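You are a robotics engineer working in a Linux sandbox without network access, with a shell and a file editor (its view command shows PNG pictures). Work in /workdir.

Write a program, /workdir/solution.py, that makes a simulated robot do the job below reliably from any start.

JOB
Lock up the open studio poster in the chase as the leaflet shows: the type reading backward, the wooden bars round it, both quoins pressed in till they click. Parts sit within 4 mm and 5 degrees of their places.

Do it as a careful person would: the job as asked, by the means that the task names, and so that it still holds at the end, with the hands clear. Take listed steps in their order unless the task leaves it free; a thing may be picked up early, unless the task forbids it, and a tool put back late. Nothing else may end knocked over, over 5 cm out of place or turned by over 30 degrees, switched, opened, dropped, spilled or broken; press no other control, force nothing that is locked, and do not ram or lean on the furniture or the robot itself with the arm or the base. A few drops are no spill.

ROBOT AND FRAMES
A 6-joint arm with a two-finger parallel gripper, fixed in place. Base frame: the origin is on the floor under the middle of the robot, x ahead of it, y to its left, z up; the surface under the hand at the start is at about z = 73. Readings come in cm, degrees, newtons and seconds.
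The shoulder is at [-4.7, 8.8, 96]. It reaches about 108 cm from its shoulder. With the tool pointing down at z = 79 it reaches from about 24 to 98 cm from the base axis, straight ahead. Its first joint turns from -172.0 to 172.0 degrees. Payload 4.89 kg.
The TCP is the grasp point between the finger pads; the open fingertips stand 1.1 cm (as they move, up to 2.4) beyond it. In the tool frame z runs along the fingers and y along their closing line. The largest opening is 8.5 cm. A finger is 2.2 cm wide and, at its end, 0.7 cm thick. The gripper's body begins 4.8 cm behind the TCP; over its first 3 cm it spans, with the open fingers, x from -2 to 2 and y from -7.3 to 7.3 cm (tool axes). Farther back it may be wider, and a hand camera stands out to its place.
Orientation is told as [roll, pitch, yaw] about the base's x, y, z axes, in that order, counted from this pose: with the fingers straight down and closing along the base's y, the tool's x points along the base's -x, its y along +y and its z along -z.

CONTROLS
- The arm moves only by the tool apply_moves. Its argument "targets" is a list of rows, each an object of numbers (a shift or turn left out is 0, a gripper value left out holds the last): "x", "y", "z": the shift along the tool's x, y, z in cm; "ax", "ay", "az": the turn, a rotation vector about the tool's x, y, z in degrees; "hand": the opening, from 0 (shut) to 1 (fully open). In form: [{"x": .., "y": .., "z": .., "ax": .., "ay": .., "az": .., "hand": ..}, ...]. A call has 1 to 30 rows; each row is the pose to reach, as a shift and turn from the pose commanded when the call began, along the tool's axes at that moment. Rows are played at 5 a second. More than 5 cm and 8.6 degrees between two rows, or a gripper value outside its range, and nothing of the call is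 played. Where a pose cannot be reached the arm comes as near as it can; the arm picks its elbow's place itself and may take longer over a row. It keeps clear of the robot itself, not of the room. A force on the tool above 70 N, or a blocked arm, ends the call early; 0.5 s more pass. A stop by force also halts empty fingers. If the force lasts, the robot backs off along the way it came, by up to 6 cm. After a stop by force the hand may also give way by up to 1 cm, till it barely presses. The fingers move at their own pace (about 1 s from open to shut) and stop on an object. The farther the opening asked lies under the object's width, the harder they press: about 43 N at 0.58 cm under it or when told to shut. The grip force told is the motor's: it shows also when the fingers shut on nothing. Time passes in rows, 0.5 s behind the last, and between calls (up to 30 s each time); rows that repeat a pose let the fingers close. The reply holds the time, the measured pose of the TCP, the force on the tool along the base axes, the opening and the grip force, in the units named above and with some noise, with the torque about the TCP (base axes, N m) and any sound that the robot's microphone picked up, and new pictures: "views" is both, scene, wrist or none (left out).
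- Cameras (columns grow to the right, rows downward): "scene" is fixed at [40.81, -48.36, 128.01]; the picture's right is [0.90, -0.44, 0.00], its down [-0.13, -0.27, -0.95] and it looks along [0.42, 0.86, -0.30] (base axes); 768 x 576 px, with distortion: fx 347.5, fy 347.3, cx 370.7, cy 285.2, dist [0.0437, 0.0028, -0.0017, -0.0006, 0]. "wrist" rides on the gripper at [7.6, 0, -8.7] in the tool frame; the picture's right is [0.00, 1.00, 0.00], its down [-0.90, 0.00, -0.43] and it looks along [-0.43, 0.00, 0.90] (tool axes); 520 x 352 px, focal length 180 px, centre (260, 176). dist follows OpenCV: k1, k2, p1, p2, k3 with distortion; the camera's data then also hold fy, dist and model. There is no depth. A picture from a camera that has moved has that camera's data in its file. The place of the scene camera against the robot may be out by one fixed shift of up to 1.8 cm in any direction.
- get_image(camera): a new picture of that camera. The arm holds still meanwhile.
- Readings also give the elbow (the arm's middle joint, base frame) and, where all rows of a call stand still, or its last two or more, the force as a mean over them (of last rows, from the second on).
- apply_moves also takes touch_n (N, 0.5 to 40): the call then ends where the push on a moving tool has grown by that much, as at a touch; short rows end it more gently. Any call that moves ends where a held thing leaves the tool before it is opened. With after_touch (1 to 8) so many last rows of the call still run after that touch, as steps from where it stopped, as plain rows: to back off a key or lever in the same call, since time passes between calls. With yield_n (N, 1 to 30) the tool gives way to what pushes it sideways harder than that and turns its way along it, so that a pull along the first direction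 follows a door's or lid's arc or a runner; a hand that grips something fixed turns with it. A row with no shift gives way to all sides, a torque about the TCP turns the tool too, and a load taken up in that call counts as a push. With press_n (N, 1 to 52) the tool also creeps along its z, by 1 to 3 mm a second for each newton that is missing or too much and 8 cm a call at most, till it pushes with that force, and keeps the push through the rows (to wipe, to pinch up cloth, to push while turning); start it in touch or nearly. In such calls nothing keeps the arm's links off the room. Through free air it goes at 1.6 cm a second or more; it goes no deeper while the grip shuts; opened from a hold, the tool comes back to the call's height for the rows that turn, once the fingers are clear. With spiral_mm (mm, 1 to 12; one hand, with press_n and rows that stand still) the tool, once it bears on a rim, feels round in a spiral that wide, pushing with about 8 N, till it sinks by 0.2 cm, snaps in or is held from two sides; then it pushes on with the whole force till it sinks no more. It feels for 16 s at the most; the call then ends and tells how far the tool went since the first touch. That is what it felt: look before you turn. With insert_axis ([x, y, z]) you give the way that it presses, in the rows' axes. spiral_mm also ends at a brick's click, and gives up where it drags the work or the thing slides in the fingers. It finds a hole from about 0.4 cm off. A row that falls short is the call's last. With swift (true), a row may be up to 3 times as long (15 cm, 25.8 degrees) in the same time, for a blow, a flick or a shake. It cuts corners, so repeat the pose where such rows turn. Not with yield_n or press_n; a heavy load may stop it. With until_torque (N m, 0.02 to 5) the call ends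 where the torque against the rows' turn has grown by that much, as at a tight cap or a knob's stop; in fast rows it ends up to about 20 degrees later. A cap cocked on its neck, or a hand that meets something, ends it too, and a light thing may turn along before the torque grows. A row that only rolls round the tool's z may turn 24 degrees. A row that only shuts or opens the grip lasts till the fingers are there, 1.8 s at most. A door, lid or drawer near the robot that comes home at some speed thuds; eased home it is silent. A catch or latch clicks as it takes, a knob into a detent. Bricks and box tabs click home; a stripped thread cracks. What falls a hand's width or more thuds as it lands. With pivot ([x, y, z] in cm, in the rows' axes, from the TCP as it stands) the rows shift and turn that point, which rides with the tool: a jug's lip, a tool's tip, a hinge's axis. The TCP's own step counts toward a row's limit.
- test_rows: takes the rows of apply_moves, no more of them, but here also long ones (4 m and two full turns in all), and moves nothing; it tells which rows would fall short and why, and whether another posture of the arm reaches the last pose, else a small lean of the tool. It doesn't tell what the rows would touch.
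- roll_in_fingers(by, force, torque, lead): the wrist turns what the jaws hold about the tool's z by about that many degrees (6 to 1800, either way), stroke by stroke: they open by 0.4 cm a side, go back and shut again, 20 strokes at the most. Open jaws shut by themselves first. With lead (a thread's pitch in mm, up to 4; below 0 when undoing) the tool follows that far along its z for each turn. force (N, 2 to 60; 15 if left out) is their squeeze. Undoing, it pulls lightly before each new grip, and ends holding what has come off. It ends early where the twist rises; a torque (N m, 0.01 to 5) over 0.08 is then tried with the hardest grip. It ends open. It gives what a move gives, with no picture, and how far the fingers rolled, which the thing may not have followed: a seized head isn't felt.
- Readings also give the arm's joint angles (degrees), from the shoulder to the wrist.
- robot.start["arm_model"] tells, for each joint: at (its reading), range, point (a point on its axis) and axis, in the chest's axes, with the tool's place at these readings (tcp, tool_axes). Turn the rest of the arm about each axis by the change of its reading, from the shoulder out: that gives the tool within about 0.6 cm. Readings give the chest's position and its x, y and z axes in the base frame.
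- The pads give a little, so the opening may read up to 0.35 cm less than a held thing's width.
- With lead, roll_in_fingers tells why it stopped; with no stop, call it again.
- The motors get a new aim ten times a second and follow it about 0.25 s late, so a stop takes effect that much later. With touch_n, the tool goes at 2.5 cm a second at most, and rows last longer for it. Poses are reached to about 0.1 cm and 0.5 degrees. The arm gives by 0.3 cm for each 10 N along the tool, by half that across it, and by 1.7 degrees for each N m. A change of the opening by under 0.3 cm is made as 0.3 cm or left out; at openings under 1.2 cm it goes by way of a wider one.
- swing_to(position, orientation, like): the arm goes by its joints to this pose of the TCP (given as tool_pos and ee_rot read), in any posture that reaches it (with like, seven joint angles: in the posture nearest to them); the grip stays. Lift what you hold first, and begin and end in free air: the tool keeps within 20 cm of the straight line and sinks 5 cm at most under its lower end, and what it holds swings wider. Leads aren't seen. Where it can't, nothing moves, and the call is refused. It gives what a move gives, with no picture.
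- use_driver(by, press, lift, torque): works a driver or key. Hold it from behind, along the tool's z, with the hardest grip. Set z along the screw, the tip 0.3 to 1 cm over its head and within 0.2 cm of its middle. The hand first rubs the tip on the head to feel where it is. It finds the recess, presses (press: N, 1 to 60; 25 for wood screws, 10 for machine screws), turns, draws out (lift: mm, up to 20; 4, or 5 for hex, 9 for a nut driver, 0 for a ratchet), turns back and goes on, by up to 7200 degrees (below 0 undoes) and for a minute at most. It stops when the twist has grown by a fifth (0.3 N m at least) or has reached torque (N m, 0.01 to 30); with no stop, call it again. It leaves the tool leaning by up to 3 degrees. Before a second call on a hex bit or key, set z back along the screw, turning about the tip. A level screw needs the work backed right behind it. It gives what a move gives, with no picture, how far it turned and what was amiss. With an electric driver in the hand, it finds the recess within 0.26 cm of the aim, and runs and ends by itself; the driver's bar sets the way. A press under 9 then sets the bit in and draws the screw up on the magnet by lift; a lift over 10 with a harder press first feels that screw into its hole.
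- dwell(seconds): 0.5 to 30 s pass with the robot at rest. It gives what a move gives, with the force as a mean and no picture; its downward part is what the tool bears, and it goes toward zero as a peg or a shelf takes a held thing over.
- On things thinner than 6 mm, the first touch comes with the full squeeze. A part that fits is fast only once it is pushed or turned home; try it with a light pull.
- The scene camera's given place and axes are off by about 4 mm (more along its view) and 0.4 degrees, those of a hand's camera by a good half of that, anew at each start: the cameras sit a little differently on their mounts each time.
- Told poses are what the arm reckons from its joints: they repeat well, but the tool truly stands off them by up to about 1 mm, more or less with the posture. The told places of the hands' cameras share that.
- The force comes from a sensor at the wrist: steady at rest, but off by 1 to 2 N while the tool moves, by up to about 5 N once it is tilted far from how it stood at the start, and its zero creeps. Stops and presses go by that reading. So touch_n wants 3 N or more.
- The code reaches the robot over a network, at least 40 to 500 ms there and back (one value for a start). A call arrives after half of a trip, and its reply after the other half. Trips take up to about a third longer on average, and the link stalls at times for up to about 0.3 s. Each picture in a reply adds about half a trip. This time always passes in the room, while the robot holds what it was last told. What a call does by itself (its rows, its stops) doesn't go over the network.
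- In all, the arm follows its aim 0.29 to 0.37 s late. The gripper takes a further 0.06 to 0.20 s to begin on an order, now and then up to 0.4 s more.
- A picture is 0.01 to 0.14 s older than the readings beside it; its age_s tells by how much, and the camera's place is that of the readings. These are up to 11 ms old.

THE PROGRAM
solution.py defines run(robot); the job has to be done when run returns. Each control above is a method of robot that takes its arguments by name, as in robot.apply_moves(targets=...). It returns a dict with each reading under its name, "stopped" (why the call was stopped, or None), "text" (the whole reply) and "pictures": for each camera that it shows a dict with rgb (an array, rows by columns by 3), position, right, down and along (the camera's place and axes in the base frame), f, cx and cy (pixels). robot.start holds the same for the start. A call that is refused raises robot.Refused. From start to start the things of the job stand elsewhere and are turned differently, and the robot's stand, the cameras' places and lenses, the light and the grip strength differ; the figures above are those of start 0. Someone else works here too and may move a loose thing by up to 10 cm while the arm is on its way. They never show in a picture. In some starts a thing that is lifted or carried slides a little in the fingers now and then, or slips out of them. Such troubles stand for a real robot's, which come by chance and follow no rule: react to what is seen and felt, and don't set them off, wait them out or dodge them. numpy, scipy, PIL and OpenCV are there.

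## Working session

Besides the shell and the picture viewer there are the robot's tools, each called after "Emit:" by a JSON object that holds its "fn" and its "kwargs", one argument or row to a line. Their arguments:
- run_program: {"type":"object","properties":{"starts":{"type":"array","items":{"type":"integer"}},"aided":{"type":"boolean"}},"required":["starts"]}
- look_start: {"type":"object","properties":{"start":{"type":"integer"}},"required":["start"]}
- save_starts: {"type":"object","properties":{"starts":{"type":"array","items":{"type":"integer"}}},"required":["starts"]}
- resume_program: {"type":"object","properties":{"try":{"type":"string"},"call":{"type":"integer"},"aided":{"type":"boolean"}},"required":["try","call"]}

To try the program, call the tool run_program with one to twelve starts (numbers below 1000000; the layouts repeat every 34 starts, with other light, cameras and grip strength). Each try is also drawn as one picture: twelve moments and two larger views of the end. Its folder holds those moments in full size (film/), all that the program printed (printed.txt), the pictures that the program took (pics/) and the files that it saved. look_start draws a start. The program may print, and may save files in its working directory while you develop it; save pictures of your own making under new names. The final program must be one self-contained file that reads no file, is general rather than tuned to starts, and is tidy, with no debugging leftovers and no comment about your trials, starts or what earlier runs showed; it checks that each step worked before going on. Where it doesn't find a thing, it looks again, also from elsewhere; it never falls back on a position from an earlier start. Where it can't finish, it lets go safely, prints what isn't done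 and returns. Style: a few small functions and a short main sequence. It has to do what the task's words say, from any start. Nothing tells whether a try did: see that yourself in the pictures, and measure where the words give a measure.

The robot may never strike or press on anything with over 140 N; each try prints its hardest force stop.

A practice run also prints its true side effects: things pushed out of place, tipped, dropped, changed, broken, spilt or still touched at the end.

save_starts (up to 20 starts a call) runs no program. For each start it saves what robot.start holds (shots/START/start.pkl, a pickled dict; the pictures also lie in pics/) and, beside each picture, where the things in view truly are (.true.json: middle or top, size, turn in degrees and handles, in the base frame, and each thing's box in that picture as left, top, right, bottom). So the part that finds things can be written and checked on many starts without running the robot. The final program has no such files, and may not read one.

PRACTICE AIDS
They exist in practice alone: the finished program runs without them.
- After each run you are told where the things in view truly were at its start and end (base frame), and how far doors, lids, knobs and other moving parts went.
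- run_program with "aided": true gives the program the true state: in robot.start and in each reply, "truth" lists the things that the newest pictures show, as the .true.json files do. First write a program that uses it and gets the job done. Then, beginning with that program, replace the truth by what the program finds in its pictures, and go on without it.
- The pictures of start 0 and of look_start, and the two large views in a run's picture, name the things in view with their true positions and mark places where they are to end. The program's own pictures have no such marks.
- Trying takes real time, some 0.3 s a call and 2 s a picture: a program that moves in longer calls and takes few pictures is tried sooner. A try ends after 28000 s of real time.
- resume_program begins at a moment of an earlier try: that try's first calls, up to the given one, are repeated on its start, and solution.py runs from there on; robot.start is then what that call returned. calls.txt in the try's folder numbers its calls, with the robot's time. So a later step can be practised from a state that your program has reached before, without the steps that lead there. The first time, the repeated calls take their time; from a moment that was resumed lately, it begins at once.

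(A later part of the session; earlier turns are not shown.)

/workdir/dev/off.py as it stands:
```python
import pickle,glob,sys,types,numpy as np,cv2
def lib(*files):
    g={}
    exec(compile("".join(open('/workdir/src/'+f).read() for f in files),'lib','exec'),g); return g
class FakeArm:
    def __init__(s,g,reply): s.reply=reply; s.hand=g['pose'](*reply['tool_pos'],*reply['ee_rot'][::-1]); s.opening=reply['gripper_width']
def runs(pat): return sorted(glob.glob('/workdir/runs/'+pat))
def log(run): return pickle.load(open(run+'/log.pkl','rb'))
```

```bash
cd /workdir && cat src/f_handle.py src/g_main.py
```

```text
# ---------------------------------------------------------------- taking and putting down

class Grasp:
    """A way to take a part: the hand's pose, the width held, the opening to come with, and what it is good for."""

    def __init__(self, hand, width, purpose, cost):
        self.hand, self.width, self.purpose, self.cost = hand, width, purpose, cost
        self.opening = width + 1.2

    def backed(self, distance):
        return self.hand @ pose(z=distance)


def fingers_at(T, width):
    """The hand's pose that has the middle of its fingertips at T."""
    return T @ pose(z=tip_length(width))


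def side_frames(part):
    """Frames in the middle of a part's lowest face, one toward each side, each with the part's size along its axes."""
    axes, frame = part.T[:3, :3].T, np.eye(4)
    k = abs(axes[:, 2]).argmax()
    up = axes[k] * np.sign(axes[k, 2])
    frame[:3, :3] = np.c_[axes[k - 1], np.cross(up, axes[k - 1]), up]
    for turned in (frame @ pose(yaw=turn) for turn in (0, 90, 180, 270)):
        local = apply(inv(turned), part.corners)
        if np.ptp(local[:, 1]) < 7:
            yield turned @ pose(*(local.min(0) + local.max(0))[:2] / 2, local[:, 2].min()), np.ptp(local, axis=0)


def fitting_grasps(part, purpose):
    """The grips in which an upright part can go straight into the chase."""
    shape = part.shape
    if shape is QUOIN:
        width, tip = 3.6, pose(z=1.68, yaw=90)
    elif shape is STICK:
        width, tip = 1.6, pose(x=1.46, z=1.0)
    else:
        width, tip = shape.size[1], pose(z=1.2 if shape.letter else 0.6 if shape is REGLET else 1.0)
    return [Grasp(fingers_at(part.T @ pose(yaw=turn) @ tip, width), width, purpose, 0) for turn in (0, 180) if part.T[2, 2] > 0.7]


def righting_grasps(part):
    """The grips in which tilting the hand rolls a part over by a quarter turn, toward standing upright."""
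    return [Grasp(fingers_at(frame @ pose(length / 2 - 1.17, 0, height / 2 - 0.18, pitch=-25), width), width, "right", 0)
            for frame, (length, width, height) in side_frames(part) if -frame[:3, 0] @ part.T[:3, 2] > part.T[2, 2] + 0.5]


def fetching_grasps(part):
    """Grips, also leaning and shallow ones, that do to carry a part to a handier spot."""
    grasps = []
    for frame, (length, width, height) in side_frames(part):
        for slide, pitch, roll in itertools.product((0, -4, 4, -7.5, 7.5) if length > 10 else (0,), range(-30, 51, 10), (0, -12, 12)):
            lowest = 0.4 + PAD * np.sin(np.radians(abs(pitch))) + width * abs(roll) / 90
            for z in np.arange(lowest, max(lowest + 0.1, height - 0.25), 0.43):
                tip = pose(slide - 0.4 * np.sin(np.radians(pitch)), 0, z, 0, pitch, roll)
                cost = 10 + abs(pitch) / 10 + abs(slide) + abs(roll) / 2 + 3 * (z - lowest)
                grasps.append(Grasp(fingers_at(frame @ tip, width), width, "fetch", cost))
    return grasps


def plan_grasp(bench, part, fetch=True):
    """The best grip for which there is reach and room, or None."""
    grasps = fitting_grasps(part, "fit") + righting_grasps(part) if part.lies_on(bench.table) else fitting_grasps(part, "fetch")
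    grasps += fetching_grasps(part) if fetch else []
    for grasp in grasps:
        grasp.cost += abs(wrap(unpose(grasp.hand)[3] - bearing(part.middle))) / 200
    for grasp in sorted(grasps, key=lambda grasp: grasp.cost):
        if reachable(grasp.hand) and reachable(bench.lifted(grasp.hand)) and bench.room(grasp.backed(7), OPEN, part) > 0.3:
            for grasp.opening, needed in ((grasp.width + 1.4, 0.3), (grasp.width + 0.6, 0.06)):
                if all(bench.room(grasp.backed(d), grasp.opening, part) > needed for d in (0, 1.5, 3)):
                    return grasp


def confirm(bench, part, grasp):
    """Hover over a part and look. Returns it as it now shows with a fresh grasp, if that is much the same as before."""
    view, seen = bench.look(grasp.backed(7))
    bench.loose = [other for other in bench.loose if other is not part]
    must_read = part.shape.letter and grasp.purpose == "fit"
    if not must_read and (part.examined or not any(map(part.overlaps, seen))) and fit_lying([view], part) > 0.45:
        seen = [part]
        bench.note(seen)
    for found in (found for found in seen if found.shape is part.shape and (found.examined or found.shape is not QUOIN)):
        fresh = plan_grasp(bench, found)
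        if fresh and abs(fresh.hand - grasp.hand)[:3, 3].max() < 1.5 and abs(fresh.hand - grasp.hand)[:3, :3].max() < 0.2:
            return found, fresh
    dbg("not confirmed", part.shape.name, [(p.shape.name, *unpose(inv(bench.chase) @ p.T)[[0, 1, 3, 5]].round(1).tolist()) for p in seen if np.linalg.norm(p.middle - grasp.hand[:3, 3]) < 15])


def approach(bench, shape):
    """Get the hand over a part of this shape, first of all one that lies on other things. Returns the part and its grasp."""
    def effort(plan):
        part, grasp = plan
        return grasp.cost + np.linalg.norm(part.middle - bench.arm.aim[:3, 3]) / 10 + 100 * part.lies_on(bench.table) - 20 * part.examined
    turns = [0, -25, 25]
    for _ in range(14):
        plans = [(part, plan_grasp(bench, part)) for part in bench.loose if part.shape is shape]
        part, grasp = min((plan for plan in plans if plan[1]), key=effort, default=(None, None))
        if part is None and not turns:
            break
        if part is None:
            bench.survey(turns.pop())
        elif shape is QUOIN and not part.examined:
            bench.loose.remove(part)
            bench.examine(shape, part.middle, 4)
        elif confirmed := confirm(bench, part, grasp):
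            return confirmed
    raise Trouble(f"no {shape.name} was found within reach")


def grab(bench, part, grasp):
    """Close the fingers on a part and lift it."""
    arm = bench.arm
    dbg("grab", part.shape.name, grasp.purpose, unpose(inv(bench.chase) @ grasp.hand), truth_error(part))
    if not (arm.move(grasp.backed(2.6), grasp.opening, hold=3) and arm.move(grasp.hand, step=0.4, hold=1, touch_n=6)):
        arm.move(grasp.backed(3))
        raise Trouble(f"the fingers met something on their way to the {part.shape.name}")
    arm.set_grip(grasp.width - 0.7)
    bench.loose.remove(part)
    if not -0.45 < arm.opening - grasp.width < 0.2:
        dbg("opening", arm.opening)
        arm.set_grip(grasp.opening)
        raise Trouble(f"the fingers missed the {part.shape.name}")
    bench.held, bench.width = Part(part.shape, inv(grasp.hand) @ part.T), grasp.width
    if not arm.move(bench.lifted(grasp.hand), step=1.5):
        raise Trouble(f"the {part.shape.name} did not come up")


def check_hold(bench, hand):
    """Carry the held part to a pose and see there how it sits in the fingers: as it was taken, or slid down them."""
    held, view = bench.held, bench.picture(hand, None)

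    def fit(axis, start):
        part = Part(held.shape, None)
        share = fit_part([view], part, lambda v: view.hand @ pose(y=v[1], yaw=v[2], **{axis: start + v[0]}) @ held.T,
                         [0.5, 0.03, 0.2], (7, 4, 2, 2), imaging=contrast)
        return share, inv(view.hand) @ part.T @ inv(held.T)
    share, shift = fit("x", 0)
    slid_share, slide = max(fit("z", 0), fit("z", -0.6), key=lambda result: result[0])
    dbg("hold", float(share), unpose(shift)[[0, 1, 3]], float(slid_share), unpose(slide)[1:4], bench.arm.opening)
    if bench.arm.opening < bench.width - 0.5:
        raise Trouble(f"the {held.shape.name} is no longer in the fingers")
    if slid_share > max(0.4, share - 0.03) and -0.9 < slide[2, 3] < -0.2:
        held.T = slide @ held.T
    elif share > 0.4 and abs(shift[0, 3]) < 0.22:
        held.T = pose(*unpose(shift) / 2) @ held.T
    else:
        raise Trouble(f"the {held.shape.name} has shifted in the fingers")


def release(bench):
    """Open the fingers a little and rise."""
    arm = bench.arm
    arm.set_grip(bench.width + 0.5)
    bench.held = None
    arm.move(arm.aim @ pose(z=2.5), step=1)


def free_spots(bench, shape):
    """Points on the table with bare table all round, the handiest first."""
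    grid = plan_grid(bench.chase @ pose(z=-BED), 60, 40, 0.5)
    room = cv2.distanceTransform(bench.bare, cv2.DIST_L2, 3) / 2
    handy = (abs(np.linalg.norm(grid[..., :2] - BASE_AXIS, axis=2) - 63) < 17) & (room > 3)
    handy[1::2], handy[:, 1::2] = False, False
    cost = np.linalg.norm(grid[handy] - bench.arm.aim[:3, 3], axis=1) - 8 * np.minimum(room[handy], shape.size[0] / 2 + 4)
    return grid[handy][np.argsort(cost)][::3]


def on_bare_table(bench, part):
    cells = apply(inv(bench.chase), apply(part.T, lattice(part.shape.boxes[0] + [[-1, -1, 0], [1, 1, 0]], 1)))[:, :2]
    return sample(bench.bare, ((cells + [60, 40]) * 2)[None]).min() > 0


def set_aside(bench, righting):
    """Put the held part on the table, stood up if asked, where the grip that it needs next has room."""
    arm, held = bench.arm, bench.held
    attitude = unpose(arm.aim @ pose(pitch=90 * righting) @ held.T)[4:]
    lying = resting(held.shape, *90 * np.round(attitude[::-1] / 90))
    for spot, turn in itertools.product(free_spots(bench, held.shape)[:80], range(0, 360, 30)):
        part = Part(held.shape, pose(*spot, unpose(bench.chase)[3] + turn) @ lying)
        hand = part.T @ inv(held.T)
        hand = hand @ pose(z=-tip_length(bench.width)) @ pose(pitch=-max(0, unpose(hand)[4] - 60)) @ pose(z=tip_length(bench.width))
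        hand = raised(hand, bench.table + 0.12 - bench.body(hand, bench.width)[:, 2].min())
        if (abs(wrap(unpose(hand)[3] - bearing(spot))) < 130 and on_bare_table(bench, part)
                and min(bench.room(hand, bench.width + 1), bench.room(bench.lifted(hand), OPEN)) > 0.6 and plan_grasp(bench, part, False)):
            break
    else:
        raise Trouble(f"there is no room to put the {held.shape.name} down")
    dbg("aside", unpose(inv(bench.chase) @ hand))
    bench.go(bench.lifted(hand))
    arm.move(raised(hand, 1), step=1.5)
    arm.feel(hand, step=0.25)
    release(bench)
    bench.loose.append(part)


def recover(bench, shape):
    """After a mishap with a part, put it down if it is still held, or else see where it and its neighbours now lie."""
    arm = bench.arm
    arm.move(arm.aim, hold=2)
    if bench.held and arm.opening > bench.width - 0.5:
        return set_aside(bench, False)
    bench.held, point = None, np.r_[apply(arm.aim, [0, 0, -3])[:2], bench.table]
    arm.move(raised(bench.lifted(arm.aim), 2))
    hand = bench.viewpoint(point, 22, unpose(arm.aim)[3])
    if hand is not None:
        bench.look(hand)
    bench.examine(shape, point, 11)


def take(bench, shape):
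    """Get a part into the hand, in the grip that puts it into the chase."""
    for _ in range(5):
        part, grasp = approach(bench, shape)
        grab(bench, part, grasp)
        if grasp.purpose == "fit":
            return
        set_aside(bench, grasp.purpose == "right")
    raise Trouble(f"the {shape.name} could not be brought into a fitting grip")


def lower(bench, hand):
    """Lower the held part toward a pose of the hand, as far as the fingers have room, trying beside it if it meets an edge."""
    arm = bench.arm
    drop = next((h for h in np.arange(0.03, 2, 0.03) if bench.room(raised(hand, h), bench.width + 0.5) > 0.08), 2)
    arm.move(raised(hand, 2.4 + drop / 2), hold=1)
    for x, y in ((0, 0), (0, -0.1), (0, 0.1), (0.07, -0.05), (-0.07, 0.05), (-0.07, -0.05), (0.07, 0.05), (0, -0.2), (0, 0.2)):
        nudged = bench.shifted(hand, x, y)
        if x or y:
            arm.move(raised(nudged, arm.hand[2, 3] - hand[2, 3] + 0.5), hold=1)
        blocked = arm.feel(raised(nudged, drop)) and arm.hand[2, 3] - hand[2, 3] > max(0.7, drop + 0.1)
        dbg("lay", float(drop), blocked, unpose(inv(hand) @ arm.hand), arm.reply["force"])
        if arm.opening < bench.width - 0.5:
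            break
        if not blocked:
            return
    raise Trouble(f"the {bench.held.shape.name} does not go into its place")


def lay(bench, place):
    """Put the held part into its place in the chase. A side stick goes in end first and is slid up to the wall."""
    shape = bench.held.shape
    places = [place @ pose(yaw=turn) for turn in ((0, 180) if shape.symmetric else (0,))]
    target = min(places, key=lambda T: abs(wrap(unpose(T @ inv(bench.held.T))[3] - unpose(bench.chase)[3] - 80)))
    check_hold(bench, raised(target @ inv(bench.held.T), 3.4))
    lower(bench, target @ inv(bench.held.T) @ (pose(x=0.2, pitch=-4.5) if shape is STICK else pose()))
    if shape is STICK:
        met = bench.arm.feel(bench.shifted(bench.arm.aim, 0, -0.75), force=5, step=0.1)
        dbg("slide", met, unpose(inv(place) @ bench.arm.hand @ bench.held.T), bench.arm.reply["force"])
    release(bench)


def push(bench, x, y, heading, travel, height, opening):
    """Push with the narrow sides of the fingers along a heading in the chase, so far and up to the point (x, y)."""
    end = fingers_at(bench.chase @ pose(x, y, height, heading) @ pose(x=-PAD), opening)
    start, arm = end @ pose(x=-travel), bench.arm
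    bench.go(raised(start, 2.9 - height), opening, hold=2)
    if arm.feel(start, step=0.4):
        raise Trouble("the fingers found no room to push")
    met = arm.feel(end, force=9, step=0.2)
    dbg("push", x, y, heading, met, unpose(inv(end) @ arm.hand)[:3], arm.reply["force"])
    arm.move(arm.aim @ pose(x=-0.4), hold=1)


def tap(bench, part, x, y):
    """Touch the top of a part with the shut fingers. Returns how much higher it stands than it should."""
    top = apply(part.T, [x, y, part.shape.corners[:, 2].max()])
    top = fingers_at(pose(*top, unpose(bench.arm.aim)[3]), 0)
    bench.go(raised(top, 2.2), 0, hold=3)
    bench.arm.feel(raised(top, -0.7))
    dbg("top", unpose(inv(top) @ bench.arm.hand)[:3], bench.arm.reply["force"])
    return bench.arm.hand[2, 3] - top[2, 3]


# ---------------------------------------------------------------- the job

LINE, SHIFT, PLAY, LEAD = 20.8, 0.2, 0.12, 0.18
TOP_BAR_Y, UPPER_Y, REGLET_Y, LOWER_Y, BOTTOM_BAR_Y = HALF_Y - np.array([1.0, 4.5, 7.6, 10.7, 14.2])
PUSH_UP = (0, BOTTOM_BAR_Y - 1 + 0.15, 90, 1.1, WALL_TOP + 0.1, OPEN)


def shows_in_place(view, part):
    seen = Part(part.shape, part.T)
    share = fit_lying([view], seen, wanted=part.shape.signs < 0 if part.shape.letter else True)
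    dbg_if(share < 0.6 or not seen.is_at(part.T, 0.17, 1.5), "laid", float(share), unpose(inv(part.T) @ seen.T)[[0, 1, 3]], part.shape.name)
    return share > 0.4 and seen.is_at(part.T, 0.35)


def seen_seated(bench, part):
    return shows_in_place(bench.picture(raised(bench.arm.aim, 3), OPEN), part)


def felt_seated(bench, stick):
    outward = np.sign(apply(inv(stick.T), bench.chase[:3, 3])[1]) * -0.45
    return abs(tap(bench, stick, 1.46, outward)) < 0.3


def pressed_home(bench, quoin):
    """Press a quoin down till it clicks."""
    arm = bench.arm
    if not -0.2 < tap(bench, quoin, 0, 0) < 0.45:
        return False
    floor = arm.aim[2, 3] - 2.5
    while not arm.reply.get("heard") and arm.reply["force"][2] < 52 and arm.aim[2, 3] > floor:
        arm.move(raised(arm.aim, -0.25), hold=2)
    dbg("press", arm.reply["force"], arm.reply.get("heard"))
    clicked = bool(arm.reply.get("heard"))
    arm.move(raised(arm.hand, 2))
    return clicked


def put_in(bench, shape, x, y, yaw=0, seated=seen_seated):
    """Bring a part of this shape to a place in the chase, taking it up again till it sits there."""
    part = Part(shape, bench.chase @ pose(x, y, 0, yaw))
    for _ in range(6):
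        try:
            there = [other for other in bench.loose if other.shape is shape and other.is_at(part.T, 0.35)]
            if there:
                bench.go(bench.lifted(fitting_grasps(part, "fit")[0].hand), OPEN)
                bench.loose.remove(there[0])
            else:
                take(bench, shape)
                lay(bench, part.T)
            if seated(bench, part):
                bench.fixed.append(part)
                return part
            dbg("TROUBLE not seated", shape.name)
            bench.examine(shape, part.middle, 6)
        except Trouble as trouble:
            dbg("TROUBLE", trouble, (bench.arm.reply["stopped"] or "")[:60])
            recover(bench, shape)
    raise Trouble(f"the {shape.name} could not be put in")


def type_in_place(bench):
    """Look whether every block that is set stands where it should, from a second side if need be."""
    doubtful = [part for part in bench.fixed if part.shape.letter]
    for turn in (90, 20, 160):
        view = bench.picture(bench.viewpoint(apply(bench.chase, [0, 0, 0]), 20, unpose(bench.chase)[3] + turn))
        doubtful = [part for part in doubtful if not shows_in_place(view, part)]
        if not doubtful:
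            return True
    return False


def close_up(bench, *pushes):
    """Push the parts together till the type shows where it should then be."""
    for _ in range(3):
        for arguments in pushes:
            push(bench, *arguments)
        if type_in_place(bench):
            return
    raise Trouble("the type does not close up")


def shift(bench, parts, x, y):
    for part in parts:
        part.T = bench.shifted(part.T, x, y)


def set_top_bar(bench):
    put_in(bench, BAR, SHIFT, TOP_BAR_Y - PLAY)


def set_line(bench, shapes, y):
    """Lay the blocks with room between them for the fingers' width, then push them together from both ends."""
    widths = np.array([shape.size[0] for shape in shapes])
    places = SHIFT + np.cumsum(widths) - (widths + LINE) / 2
    slack = np.cumsum(np.maximum(PLAY, PLAY + PAD + 0.1 - widths / 2))
    slack -= (slack[0] + slack[-1]) / 2
    parts = [put_in(bench, shape, x, y) for shape, x in zip(shapes, places + slack)]
    for part, x in zip(parts, slack):
        shift(bench, [part], -x, 0)
    close_up(bench, *[(SHIFT + side * LINE / 2, y, heading, slack[-1] + 0.55, WALL_TOP + 0.12, 1.5) for side, heading in ((-1, 0), (1, 180))])
    return parts


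def set_upper_line(bench):
    set_line(bench, UPPER_LINE, UPPER_Y - PLAY - LEAD)


def set_reglet(bench):
    reglet = put_in(bench, REGLET, SHIFT, REGLET_Y - 2)
    shift(bench, [reglet], 0, 2)
    shift(bench, bench.fixed[1:-1], 0, PLAY)
    shift(bench, bench.fixed[2:-1], 0, LEAD)
    close_up(bench, (0, REGLET_Y - 0.6 + 0.05, 90, 2.8, 0.25, OPEN))


def set_lower_line(bench):
    set_line(bench, LOWER_LINE, LOWER_Y - LEAD)


def set_bottom_bar(bench):
    bar = put_in(bench, BAR, SHIFT, BOTTOM_BAR_Y - 0.33)
    shift(bench, [bar], 0, 0.33)
    shift(bench, bench.fixed[-7:-1], 0, LEAD)
    close_up(bench, PUSH_UP)


def set_sticks(bench):
    put_in(bench, STICK, -(HALF_X + LINE / 2 - SHIFT) / 2, 0, 90, felt_seated)
    shift(bench, bench.fixed[1:-1], 1.6 + LINE / 2 - HALF_X - SHIFT, 0)
    close_up(bench, *[(1.6 + LINE - HALF_X - 0.05, y, 180, 0.9, WALL_TOP + 0.1, 4.4) for y in (UPPER_Y, LOWER_Y)])
    put_in(bench, STICK, HALF_X - 0.95, 0, 90, felt_seated)
    close_up(bench, PUSH_UP)


def set_quoins(bench):
    for x in (-6, 6):
        put_in(bench, QUOIN, x, (BOTTOM_BAR_Y - 1 - HALF_Y) / 2, 0, pressed_home)


def check_forme(bench):
    if not type_in_place(bench):
        raise Trouble("the type has shifted")


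def let_go(bench):
    """Put down what the hand holds and raise the hand clear."""
    arm = bench.arm
    if bench.held:
        try:
            set_aside(bench, False)
        except Trouble:
            arm.feel(raised(arm.aim, -8), step=0.4)
            release(bench)
    arm.move(raised(arm.aim, 6))


STEPS = [find_chase, find_leaflet, Bench.survey, set_top_bar, set_upper_line, set_reglet, set_lower_line, set_bottom_bar, set_sticks,
         set_quoins, check_forme]


def run(robot):
    bench = Bench(robot)
    for step in dbg_steps(bench, STEPS):
        try:
            step(bench)
        except Trouble as trouble:
            let_go(bench)
            print(f"Stopped: {trouble}. Not done:", ", ".join(left.__name__.replace("_", " ") for left in STEPS[STEPS.index(step):]))
            return
    print("The forme is locked up.")
```

```bash
cd /workdir && cat dev/shim.py; ls runs/015_start6 runs/015_start6/pics; cat runs/015_start6/dbg.txt; cat runs/015_start6/calls.txt | cut -c1-200; ls dev
```

```text
# ================= DEV SHIM
import pickle as _pk, time as _tm, traceback as _tb
class _Log:
    def __init__(s, r):
        s._r = r; s.start = r.start; s.Refused = r.Refused; s.log = [("start", {}, r.start)]
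    def __getattr__(s, name):
        def call(**kw):
            o = getattr(s._r, name)(**kw); s.log.append((name, kw, o)); return o
        return call
def dbg(*a):
    with np.printoptions(suppress=True, linewidth=200):
        print(f"[{len(_L.log)-1}]", *[np.round(x, 2) if isinstance(x, (np.ndarray, float)) else x for x in a], file=_OUT, flush=True)
_run = run
def run(robot):
    global _L, _OUT
    _OUT = open('dbg.txt', 'w')
    _L = _Log(robot); t = _tm.process_time()
    try:
        _run(_L)
    except Exception:
        print(_tb.format_exc()[-500:]); _OUT.write(_tb.format_exc())
    finally:
        _pk.dump([(n, k, {a: b for a, b in o.items()}) for n, k, o in _L.log], open("log.pkl", "wb"))
        _OUT.close(); print("cpu", round(_tm.process_time() - t))
def truth_error(part):
    tr = _L.log[-1][2].get("truth") or []
    if not tr: return ""
    t = min(tr, key=lambda t: np.hypot(*(np.array(t["centre"][:2]) - part.middle[:2])))
    d = np.array(t["centre"][:2]) - part.middle[:2]
    if np.hypot(*d) > 2: return ""
    return "T(%.2f %.2f %.1f tilt %s z %.1f)" % (*d, wrap(t["yaw"] - unpose(part.T)[3], 180 if part.shape.symmetric else 360), t["tilt"], t["foot_top_z"][0])
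_ALL = SHAPES + [CHASE, LEAFLET]
_KEPT = []
def dbg_keep(tag, view, shape, T):
    _KEPT.append((tag, len(_L.log) - 1, _ALL.index(shape), np.array(T)))
    _pk.dump(_KEPT, open("kept.pkl", "wb"))
def dbg_steps(bench, steps):
    first = 0
    if _RESUME:
        first, st = _RESUME
        for k, v in st.items():
            setattr(bench, k, [Part(_ALL[i], np.array(T)) for i, T in v] if k in ("loose", "fixed", "leaflet") else v)
        bench.arm.grip = bench.arm.opening
    for i, step in list(enumerate(steps))[first:]:
        st = {k: [(_ALL.index(p.shape), p.T) for p in v] if k in ("loose", "fixed", "leaflet") else v for k, v in vars(bench).items() if k != "arm"}
        _pk.dump((i, st), open(f"state{i}.pkl", "wb"))
        dbg("STEP", i, step.__name__)
        yield step
_RESUME = None
def dbg_if(c, *a):
    if c: dbg(*a)
runs/015_start6:
calls.txt
dbg.txt
film
film.png
log.pkl
pics
printed.txt
solution.py
state0.pkl

runs/015_start6/pics:
000_scene.json
000_scene.png
000_wrist.json
000_wrist.png
001_wrist.json
001_wrist.png
002_wrist.json
002_wrist.png
009_wrist.json
009_wrist.png
011_wrist.json
011_wrist.png
012_wrist.json
012_wrist.png
014_wrist.json
014_wrist.png
015_wrist.json
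015_wrist.png
017_wrist.json
017_wrist.png
018_wrist.json
018_wrist.png
020_wrist.json
020_wrist.png
[0] STEP 0 find_chase
[14] chase [ 49.75  49.83  73.64 -44.9   -0.     0.  ] 0.29 [ 0.23  0.29  0.22  0.03 -0.45  0.69]
1 2.7 s apply_moves
2 5.5 s apply_moves
3 8.7 s apply_moves
4 10.3 s apply_moves
5 13.8 s apply_moves
6 14.8 s apply_moves
7 19.2 s apply_moves
8 22.2 s apply_moves
9 24.5 s apply_moves
10 27.3 s apply_moves
11 29.9 s apply_moves
12 32.6 s apply_moves
13 35.2 s apply_moves
14 38.1 s apply_moves
15 39.7 s apply_moves
bm.py
calls.py
cm.py
col.py
crop.py
det.py
ex.py
ex2.py
ex3.py
ex4.py
fitchase.py
fitchase2.py
holds.py
holdt.py
leaf.py
leaf1.png
leaf14.png
leaf4.png
lib.py
m1.png
m2.png
m3.png
mont.py
mot.py
o.png
off.py
ov.py
pic.py
plan.py
rep.py
replay.py
sheet0.png
sheet1.png
shim.py
survey_main.py
why.py
```

```bash
cd /workdir && cat dev/lib.py dev/pic.py dev/replay.py; python dev/pic.py runs/015_start6 3 1 1 2 7 8 9 10 11 12 13 14
```

```text
import numpy as np, cv2, json, pickle
from PIL import Image
def project(cam,P):
    P=np.asarray(P,float); d=P-np.asarray(cam['position'])
    z=d@np.asarray(cam['along']); zz=np.where(z>1e-3,z,np.nan)
    x=d@np.asarray(cam['right'])/zz; y=d@np.asarray(cam['down'])/zz
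    if cam.get('dist') is not None:
        k1,k2,p1,p2,k3=cam['dist']; r2=x*x+y*y; g=1+k1*r2+k2*r2**2+k3*r2**3
        x,y=x*g+2*p1*x*y+p2*(r2+2*x*x), y*g+p1*(r2+2*y*y)+2*p2*x*y
    return np.stack([cam['f']*x+cam['cx'],cam.get('fy',cam['f'])*y+cam['cy']],-1)
def ortho(cam,c,yaw,w,h,res,z):
    """image up = direction yaw; image right = yaw-90"""
    a=np.radians(yaw); up=np.array([np.cos(a),np.sin(a)]); rt=np.array([np.sin(a),-np.cos(a)])
    u=(np.arange(int(w/res))+.5)*res-w/2; v=h/2-(np.arange(int(h/res))+.5)*res
    U,V=np.meshgrid(u,v); P=np.dstack([c[0]+U*rt[0]+V*up[0],c[1]+U*rt[1]+V*up[1],np.full(U.shape,z)])
    p=np.nan_to_num(project(cam,P),nan=-10).astype(np.float32)
    return cv2.remap(cam['rgb'],p[...,0],p[...,1],cv2.INTER_CUBIC)
def load(path):
    c=json.load(open(path+'.json')); c['rgb']=np.array(Image.open(path+'.png').convert('RGB')); 
    for k in ('position','right','down','along'): c[k]=np.array(c[k])
    return c
def ray(cam,u,v):
    d=cam['right']*(u-cam['cx'])/cam['f']+cam['down']*(v-cam['cy'])/cam['f']+cam['along']; return d/np.linalg.norm(d)
def tri(obs):
    A=np.zeros((3,3));b=np.zeros(3)
    for cam,u,v in obs:
        d=ray(cam,u,v);M=np.eye(3)-np.outer(d,d);A+=M;b+=M@cam['position']
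    return np.linalg.solve(A,b)
def onz(cam,u,v,z):
    d=ray(cam,u,v); return cam['position']+d*(z-cam['position'][2])/d[2]
from off import *
from PIL import Image
L=log(sys.argv[1]); cols=int(sys.argv[2]); sc=float(sys.argv[3]); ims=[]
for i in map(int,sys.argv[4:]):
    while 'wrist' not in L[i][2].get('pictures',{}): i-=1
    im=cv2.resize(L[i][2]['pictures']['wrist']['rgb'],None,fx=sc,fy=sc,interpolation=cv2.INTER_CUBIC); cv2.putText(im,str(i),(3,15),0,.5,(255,255,0)); ims.append(im)
while len(ims)%cols: ims.append(0*ims[0])
Image.fromarray(np.vstack([np.hstack(ims[i:i+cols]) for i in range(0,len(ims),cols)])).save('/tmp/m.png')
from off import *
import os,tempfile
class Fake:
    class Refused(Exception): pass
    def __init__(s,L): s.L=L; s.i=0; s.start=L[0][2]
    def __getattr__(s,n):
        def f(**k): s.i+=1; return s.L[s.i][2]
        return f
def replay(run,hooks):
    g={}; exec(compile(open(run+'/solution.py').read(),'sol','exec'),g)
    L=log(run); r=Fake(L); d=os.getcwd(); os.chdir(tempfile.mkdtemp())
    for name,h in hooks.items():
        def w(*a,_o=g[name],_h=h,**k): _h(g,r,*a); return _o(*a,**k)
        g[name]=w
    g['_pk']=types.SimpleNamespace(dump=lambda *a:None)
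    g['run'](r); os.chdir(d); return g,L
def events(run):
    """grab / hold events of a run, cached"""
    f=run+'/events.pkl'
    if not os.path.exists(f):
        ev=[]
        def grab(g,r,b,part,grasp): ev.append(('grab',r.i,part.shape.name,part.T.copy(),b.mount,b.white,b.chase))
        def hold(g,r,b,hand):
            i=r.i+1
            while i<len(r.L)-1 and 'wrist' not in r.L[i][2].get('pictures',{}): i+=1
            ev.append(('hold',i,b.held.shape.name,b.held.T.copy(),b.mount,b.white,b.chase))
        replay(run,{'grab':grab,'check_hold':hold}); pickle.dump(ev,open(f,'wb'))
    return pickle.load(open(f,'rb'))
```

View /tmp/m.png

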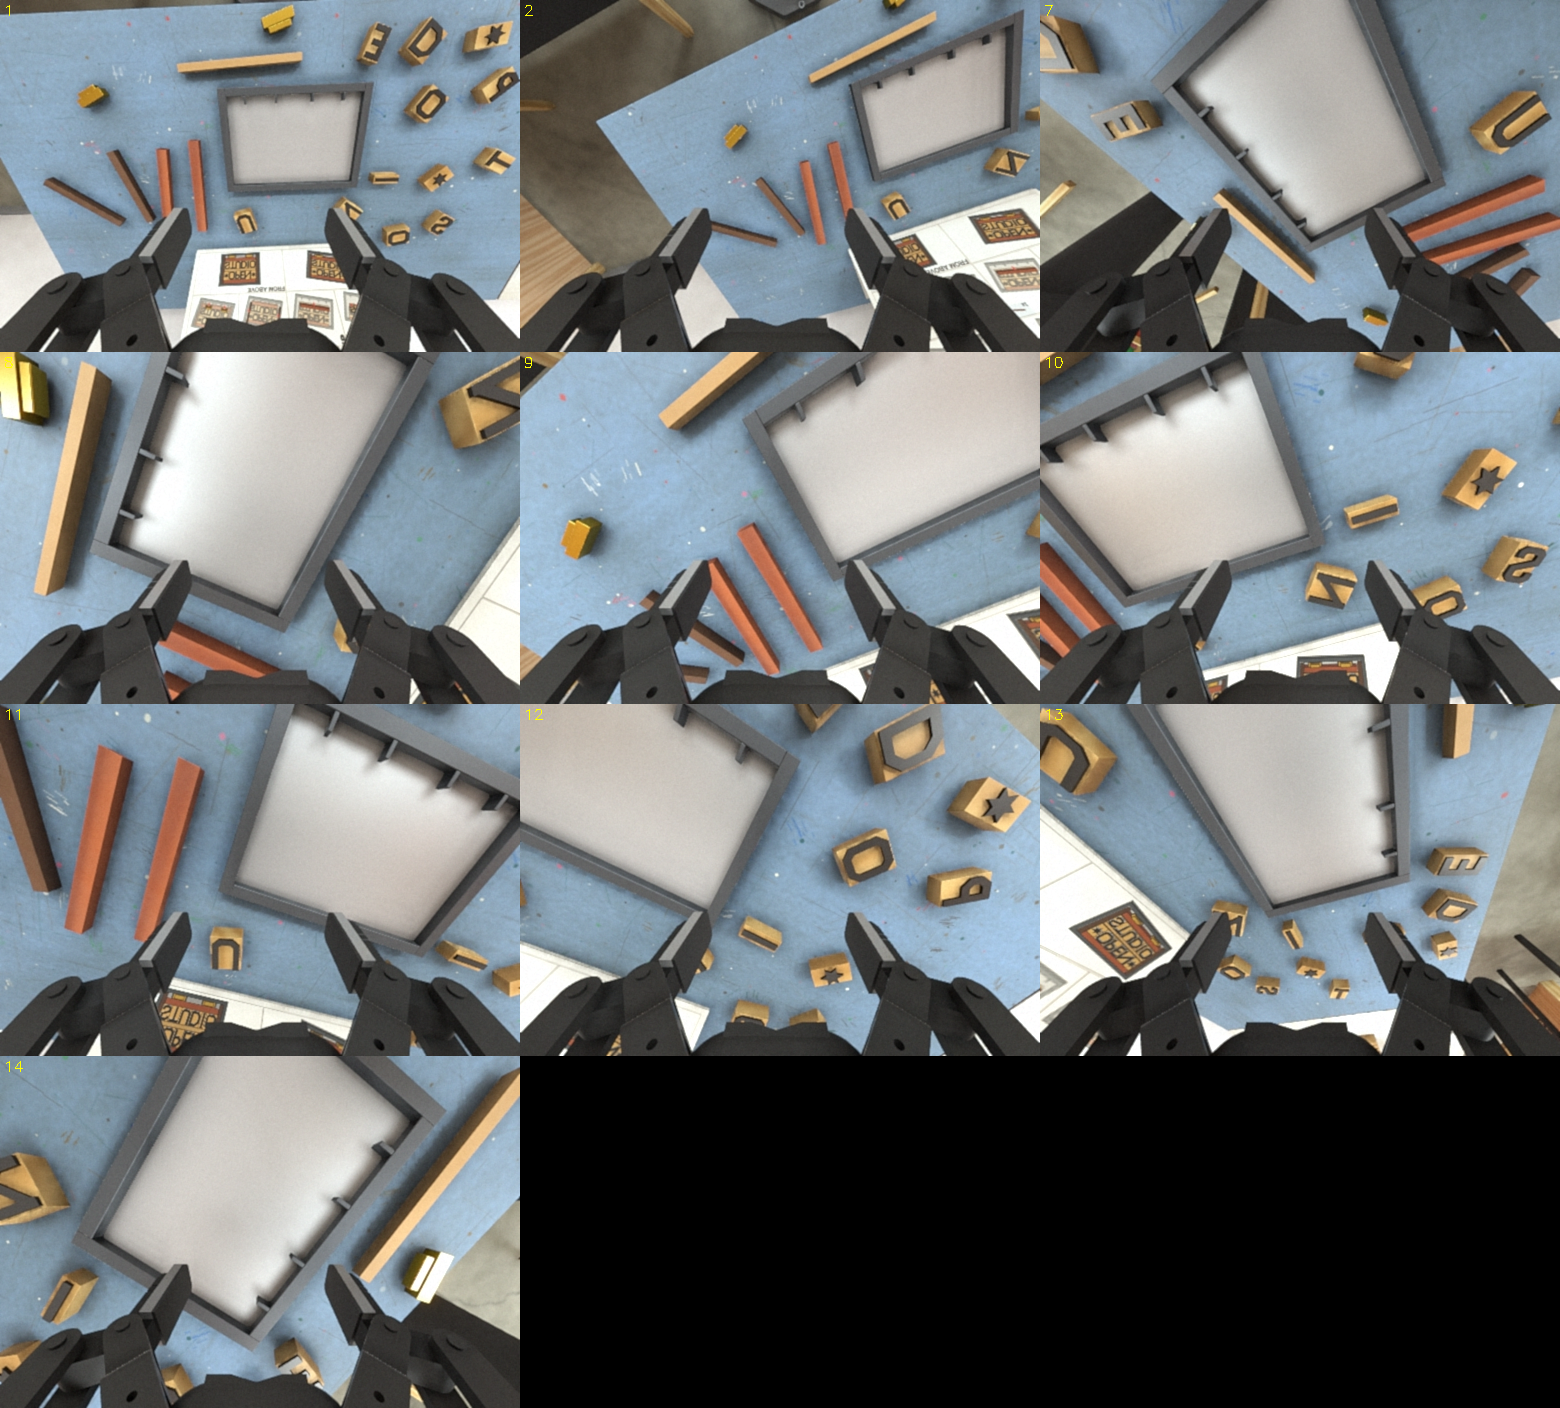

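```bash
cd /workdir/dev && cat off.py; cat ov.py; cat fitchase2.py; grep -h "chase \[" ../runs/*/dbg.txt | head -40
```

```text
import pickle,glob,sys,types,numpy as np,cv2
def lib(*files):
    g={}
    exec(compile("".join(open('/workdir/src/'+f).read() for f in files),'lib','exec'),g); return g
class FakeArm:
    def __init__(s,g,reply): s.reply=reply; s.hand=g['pose'](*reply['tool_pos'],*reply['ee_rot'][::-1]); s.opening=reply['gripper_width']
def runs(pat): return sorted(glob.glob('/workdir/runs/'+pat))
def log(run): return pickle.load(open(run+'/log.pkl','rb'))
from replay import *
from PIL import Image
globals().update(lib('a_models.py','b_arm.py','c_vision.py','d_parts.py')); G=globals()
run=os.path.abspath(sys.argv[1]); L=log(run); S={s.name:s for s in SHAPES}; ims=[]
for tag,i,name,T,mount,white,chase in events(run):
    if not any(k in name for k in sys.argv[2].split(',')): continue
    v=View(FakeArm(G,L[i][2]),mount); v.white=white; v.maps=colour_maps(v); s=S[name]
    if tag=='hold': T=v.hand@T
    pts,found,normal,n=find_edges(v,contrast(v,s.colour),s,T,3,True)
    uv=v.project(apply(T,pts)); c=v.project(apply(T,[0,0,1])); r=48 if s.size[0]<10 else 144; k=384/(2*r)
    im=cv2.resize(cv2.getRectSubPix(v.rgb,(2*r,2*r),(float(c[0]),float(c[1]))),None,fx=k,fy=k,interpolation=cv2.INTER_CUBIC).clip(0,255).astype(np.uint8)
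    for a,b in zip(uv,found):
        f=lambda p:tuple(((p-c+r)*k-.5).round().astype(int)); cv2.circle(im,f(a),1,(0,255,0),-1); cv2.line(im,f(a),f(a+(b-a)*3),(255,0,255))
    cv2.putText(im,f'{tag} {i} {len(pts)}/{n}',(3,15),0,.5,(255,255,0)); ims.append(im)
while len(ims)%4: ims.append(0*ims[0])
Image.fromarray(np.vstack([np.hstack(ims[i:i+4]) for i in range(0,len(ims),4)])).save('/tmp/m.png')
import sys,glob; sys.path.insert(0,'dev')
from lib import *
from scipy.spatial.transform import Rotation as Rot
from scipy.optimize import least_squares
from scipy.ndimage import map_coordinates
fs=sorted(glob.glob('runs/007_start0/pics/*wrist.png'))[1:]
C=[load(f[:-4]) for f in fs]
import re
from mot import rot
L=[l for l in open('runs/007_start0/printed.txt') if l.startswith('go')][1:15]
C=C[:14];k=0
for y in (-110,-70,-20,20,70,110,160):
  for pit in (0,15):
    v=[np.array(list(map(float,s.split()))) for s in re.findall(r'\[([^\]]*)\]',L[k])[:3]]
    p=v[0]+v[1]; R=rot(*(np.array([0,pit,y])+v[2])); a=np.radians(25.5)
    C[k].update(position=p+R@[7.6,0,-8.7],right=R@[0,1,0],down=R@[-np.cos(a),0,-np.sin(a)],along=R@[-np.sin(a),0,np.cos(a)]);k+=1
names='x y yaw W H Wo Ho top bed table ribl ribt rib1 rib2 ribz c0 c1 c2 r0 r1 r2 df'.split()
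x0=dict(x=56.8,y=35.2,yaw=-45,W=12.2,H=8.6,Wo=13.6,Ho=10.0,top=74.9,bed=73.6,table=73,ribl=1.3,ribt=.15,rib1=3.3,rib2=8.7,ribz=74.8,c0=0,c1=0,c2=0,r0=0,r1=0,r2=0,df=0)
def boxes(p):
    W,H,Wo,Ho=p['W'],p['H'],p['Wo'],p['Ho']
    b=[((-Wo,-Ho,p['table']),(-W,Ho,p['top'])),((W,-Ho,p['table']),(Wo,Ho,p['top'])),((-W,H,p['table']),(W,Ho,p['top'])),((-W,-Ho,p['table']),(W,-H,p['top'])),((-W,-H,p['table']),(W,H,p['bed']))]
    for r in (p['rib1'],-p['rib1'],p['rib2'],-p['rib2']): b.append(((r-p['ribt'],-H,p['bed']),(r+p['ribt'],-H+p['ribl'],p['ribz'])))
    return np.array(b)
def segs(p):
    S=[]
    def rect(a,b,z,n):
        c=[(-a,-b,z),(a,-b,z),(a,b,z),(-a,b,z)]
        for i in range(4): S.append((c[i],c[(i+1)%4],n))
    rect(p['Wo'],p['Ho'],p['top'],30);rect(p['Wo'],p['Ho'],p['table'],30);rect(p['W'],p['H'],p['top'],30);rect(p['W'],p['H'],p['bed'],30)
    for r in (p['rib1'],-p['rib1'],p['rib2'],-p['rib2']):
        y0,y1=-p['H'],-p['H']+p['ribl']
        for s in(-1,1):
            x=r+s*p['ribt']
            S.append(((x,y0,p['ribz']),(x,y1,p['ribz']),3));S.append(((x,y0,p['bed']),(x,y1,p['bed']),3));S.append(((x,y1,p['bed']),(x,y1,p['ribz']),3))
        S.append(((r-p['ribt'],y1,p['ribz']),(r+p['ribt'],y1,p['ribz']),1))
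    P=[];T=[];I=[]
    for k,(a,b,n) in enumerate(S):
        a,b=np.array(a),np.array(b)
        for t in (np.arange(n)+1)/(n+1): P.append(a+(b-a)*t);T.append((b-a)/np.linalg.norm(b-a));I.append(k)
    return np.array(P),np.array(T),np.array(I)
def world(p,P):
    return P@Rot.from_euler('z',p['yaw'],degrees=True).as_matrix().T+[p['x'],p['y'],0]
def cam(c,p):
    A=np.array([c['right'],c['down'],c['along']]).T
    B=A@Rot.from_rotvec([p['r0'],p['r1'],p['r2']],degrees=True).as_matrix()
    return dict(c,position=c['position']+A@[p['c0'],p['c1'],p['c2']],right=B[:,0],down=B[:,1],along=B[:,2],f=c['f']+p['df'],cx=259.5,cy=175.5)
def measure(c,p,rng):
    cc=cam(c,p);P,T,I=segs(p);uv=project(cc,world(p,P));t=project(cc,world(p,P+.01*T))-uv;t/=np.linalg.norm(t,axis=1)[:,None];n=t[:,::-1]*[1,-1]
    eye=Rot.from_euler('z',-p['yaw'],degrees=True).as_matrix()@(cc['position']-[p['x'],p['y'],0])
    d=eye-P;ok=np.ones(len(P),bool)
    for lo,hi in boxes(p):
        t0=(lo+.004-P)/d;t1=(hi-.004-P)/d;a=np.minimum(t0,t1).max(1);b=np.maximum(t0,t1).min(1);ok&=~((b>a)&(b>0))
    ok&=(uv[:,0]>6)&(uv[:,0]<513)&(uv[:,1]>6)&((uv[:,1]<195)|((abs(uv[:,0]-260)<52)&(uv[:,1]<280)))
    s=np.arange(-rng,rng+.01,.25);img=cv2.GaussianBlur(c['rgb'].astype(np.float32),(0,0),.6)
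    uv=np.nan_to_num(uv);n=np.nan_to_num(n)
    def prof(o):
        q=(uv[:,None]+n[:,None]*(s+o)[None,:,None]).astype(np.float32); return cv2.remap(img,q[...,0],q[...,1],cv2.INTER_CUBIC)
    g=np.linalg.norm(prof(.5)-prof(-.5),axis=2);k=g.argmax(1);ok&=(k>0)&(k<len(s)-1)&(g.max(1)>8)
    k=k.clip(1,len(s)-2);i=np.arange(len(k));a,b,cq=g[i,k-1],g[i,k],g[i,k+1]
    off=s[k]+.25*.5*(a-cq)/(a-2*b+cq-1e-9)
    # drop samples with another model edge close by
    j=np.where(ok)[0]
    P2=np.vstack([P+T*o for o in np.arange(-.4,.41,.1)]);I2=np.tile(I,9);T2=np.tile(T,(9,1));u2=project(cc,world(p,P2))
    for a in j:
        m=(I2!=I[a])&(abs(T2@T[a])>.9)&(I2<16)&np.tile(ok,9)
        if I[a]<16 and (np.linalg.norm(u2[m]-uv[a],axis=1)<3).any(): ok[a]=False
    return np.where(ok)[0],(uv+n*off[:,None])[ok],n[ok],I[ok]
p=dict(x0)
for it,(rng,free) in enumerate([(8,names[:3]),(5,names[:3]),(4,names[:3]+names[15:21]),(3,[n for n in names if n not in('table','df')])]+[(2,[n for n in names if n not in('table','df')])]*4+[(1.5,[n for n in names if n not in ('table',)])]*2):
    M=[measure(c,p,rng) for c in C]
    def res(v):
        q=dict(p);q.update(zip(free,v));Pw=world(q,segs(q)[0])
        return np.concatenate([((project(cam(c,q),Pw[m[0]])-m[1])*m[2]).sum(1) for c,m in zip(C,M)])
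    r=least_squares(res,[p[n] for n in free],loss='cauchy',f_scale=rng/6);p.update(zip(free,r.x))
    if it>5:print(len(r.fun),np.median(abs(r.fun)).round(3),{k:round(float(v),3) for k,v in p.items()})
k=0
for c,m in zip(C,M):
    f=r.fun[k:k+len(m[0])];k+=len(m[0]);print(' '.join(f'{i}:{np.median(f[m[3]==i]):+.2f}' for i in range(16) if (m[3]==i).sum()>5))
ims=[]
for j in (3,6,7,8):
    im=cv2.resize(C[j]['rgb'][:260],None,fx=1.5,fy=1.5,interpolation=cv2.INTER_CUBIC)
    for q in project(cam(C[j],p),world(p,segs(p)[0][M[j][0]])): im[int((q[1]+.5)*1.5)%390,int((q[0]+.5)*1.5)%780]=(255,0,0)
    ims.append(im)
Image.fromarray(np.vstack([np.hstack(ims[:2]),np.hstack(ims[2:])])).save('dev/m1.png')
[13] chase [ 56.95  35.05  73.69 -45.07  -0.     0.  ] 0.7 [ 0.05  0.06 -0.19  0.05 -0.09 -0.05]
[13] chase [ 46.34  52.73  73.63 -44.97  -0.     0.  ] 0.71 [ 0.11  0.22  0.41 -0.05 -0.03 -0.31]
[13] chase [ 60.44  45.62  73.56 -45.    -0.     0.  ] 0.69 [-0.09  0.06 -0.12 -0.02 -0.16 -0.26]
[13] chase [ 42.88  49.13  73.61 -45.05  -0.     0.  ] 0.72 [ 0.17  0.09 -0.38 -0.15  0.02  0.03]
[13] chase [ 49.88  49.14  73.56 -45.07  -0.     0.  ] 0.65 [ 0.07 -0.07 -0.25  0.16 -0.41 -0.05]
[13] chase [ 56.97  49.15  73.57 -45.05  -0.     0.  ] 0.68 [ 0.01  0.11 -0.15  0.02  0.03 -0.02]
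[13] chase [ 53.43  45.61  73.59 -45.06  -0.     0.  ] 0.64 [-0.09  0.23  0.3  -0.14 -0.16 -0.01]
[13] chase [ 60.45  45.63  73.57 -45.01  -0.     0.  ] 0.69 [-0.12  0.07 -0.13  0.01 -0.12 -0.27]
[13] chase [ 49.86  49.14  73.56 -45.03  -0.     0.  ] 0.65 [ 0.06 -0.09 -0.26  0.12 -0.37 -0.11]
[13] chase [ 56.97  49.16  73.57 -45.1   -0.     0.  ] 0.69 [ 0.05  0.11 -0.14  0.03 -0.08 -0.03]
[13] chase [ 53.42  45.61  73.59 -44.99  -0.     0.  ] 0.63 [-0.08  0.24  0.3  -0.21 -0.17  0.02]
[13] chase [ 60.45  45.62  73.58 -45.06  -0.     0.  ] 0.69 [-0.13  0.07 -0.14  0.05 -0.13 -0.28]
[13] chase [ 49.87  49.15  73.57 -45.02  -0.     0.  ] 0.66 [ 0.05 -0.08 -0.26  0.09 -0.35 -0.1 ]
[13] chase [ 56.98  49.16  73.57 -45.08  -0.     0.  ] 0.68 [ 0.02  0.1  -0.14  0.03 -0.02 -0.06]
[13] chase [ 53.42  45.61  73.59 -45.    -0.     0.  ] 0.63 [-0.08  0.24  0.3  -0.19 -0.17  0.02]
[13] chase [ 49.82  49.14  73.55 -45.01  -0.     0.  ] 0.73 [ 0.1  -0.12  0.07  0.02 -0.29  0.02]
[13] chase [ 53.43  45.61  73.59 -45.05  -0.     0.  ] 0.65 [-0.08  0.26  0.3  -0.18 -0.19  0.07]
[14] chase [ 49.75  49.83  73.64 -44.9   -0.     0.  ] 0.29 [ 0.23  0.29  0.22  0.03 -0.45  0.69]
[13] chase [ 53.39  45.53  73.55 -45.06  -0.     0.  ] 0.71 [-0.03 -0.06 -0.14  0.01 -0.11  0.1 ]
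[13] chase [ 60.47  45.63  73.61 -45.02  -0.     0.  ] 0.71 [-0.26 -0.24 -0.26 -0.04 -0.02 -0.14]
[13] chase [ 60.44  45.56  73.58 -45.05  -0.     0.  ] 0.74 [ 0.18  0.19 -0.06  0.05 -0.08 -0.08]
```

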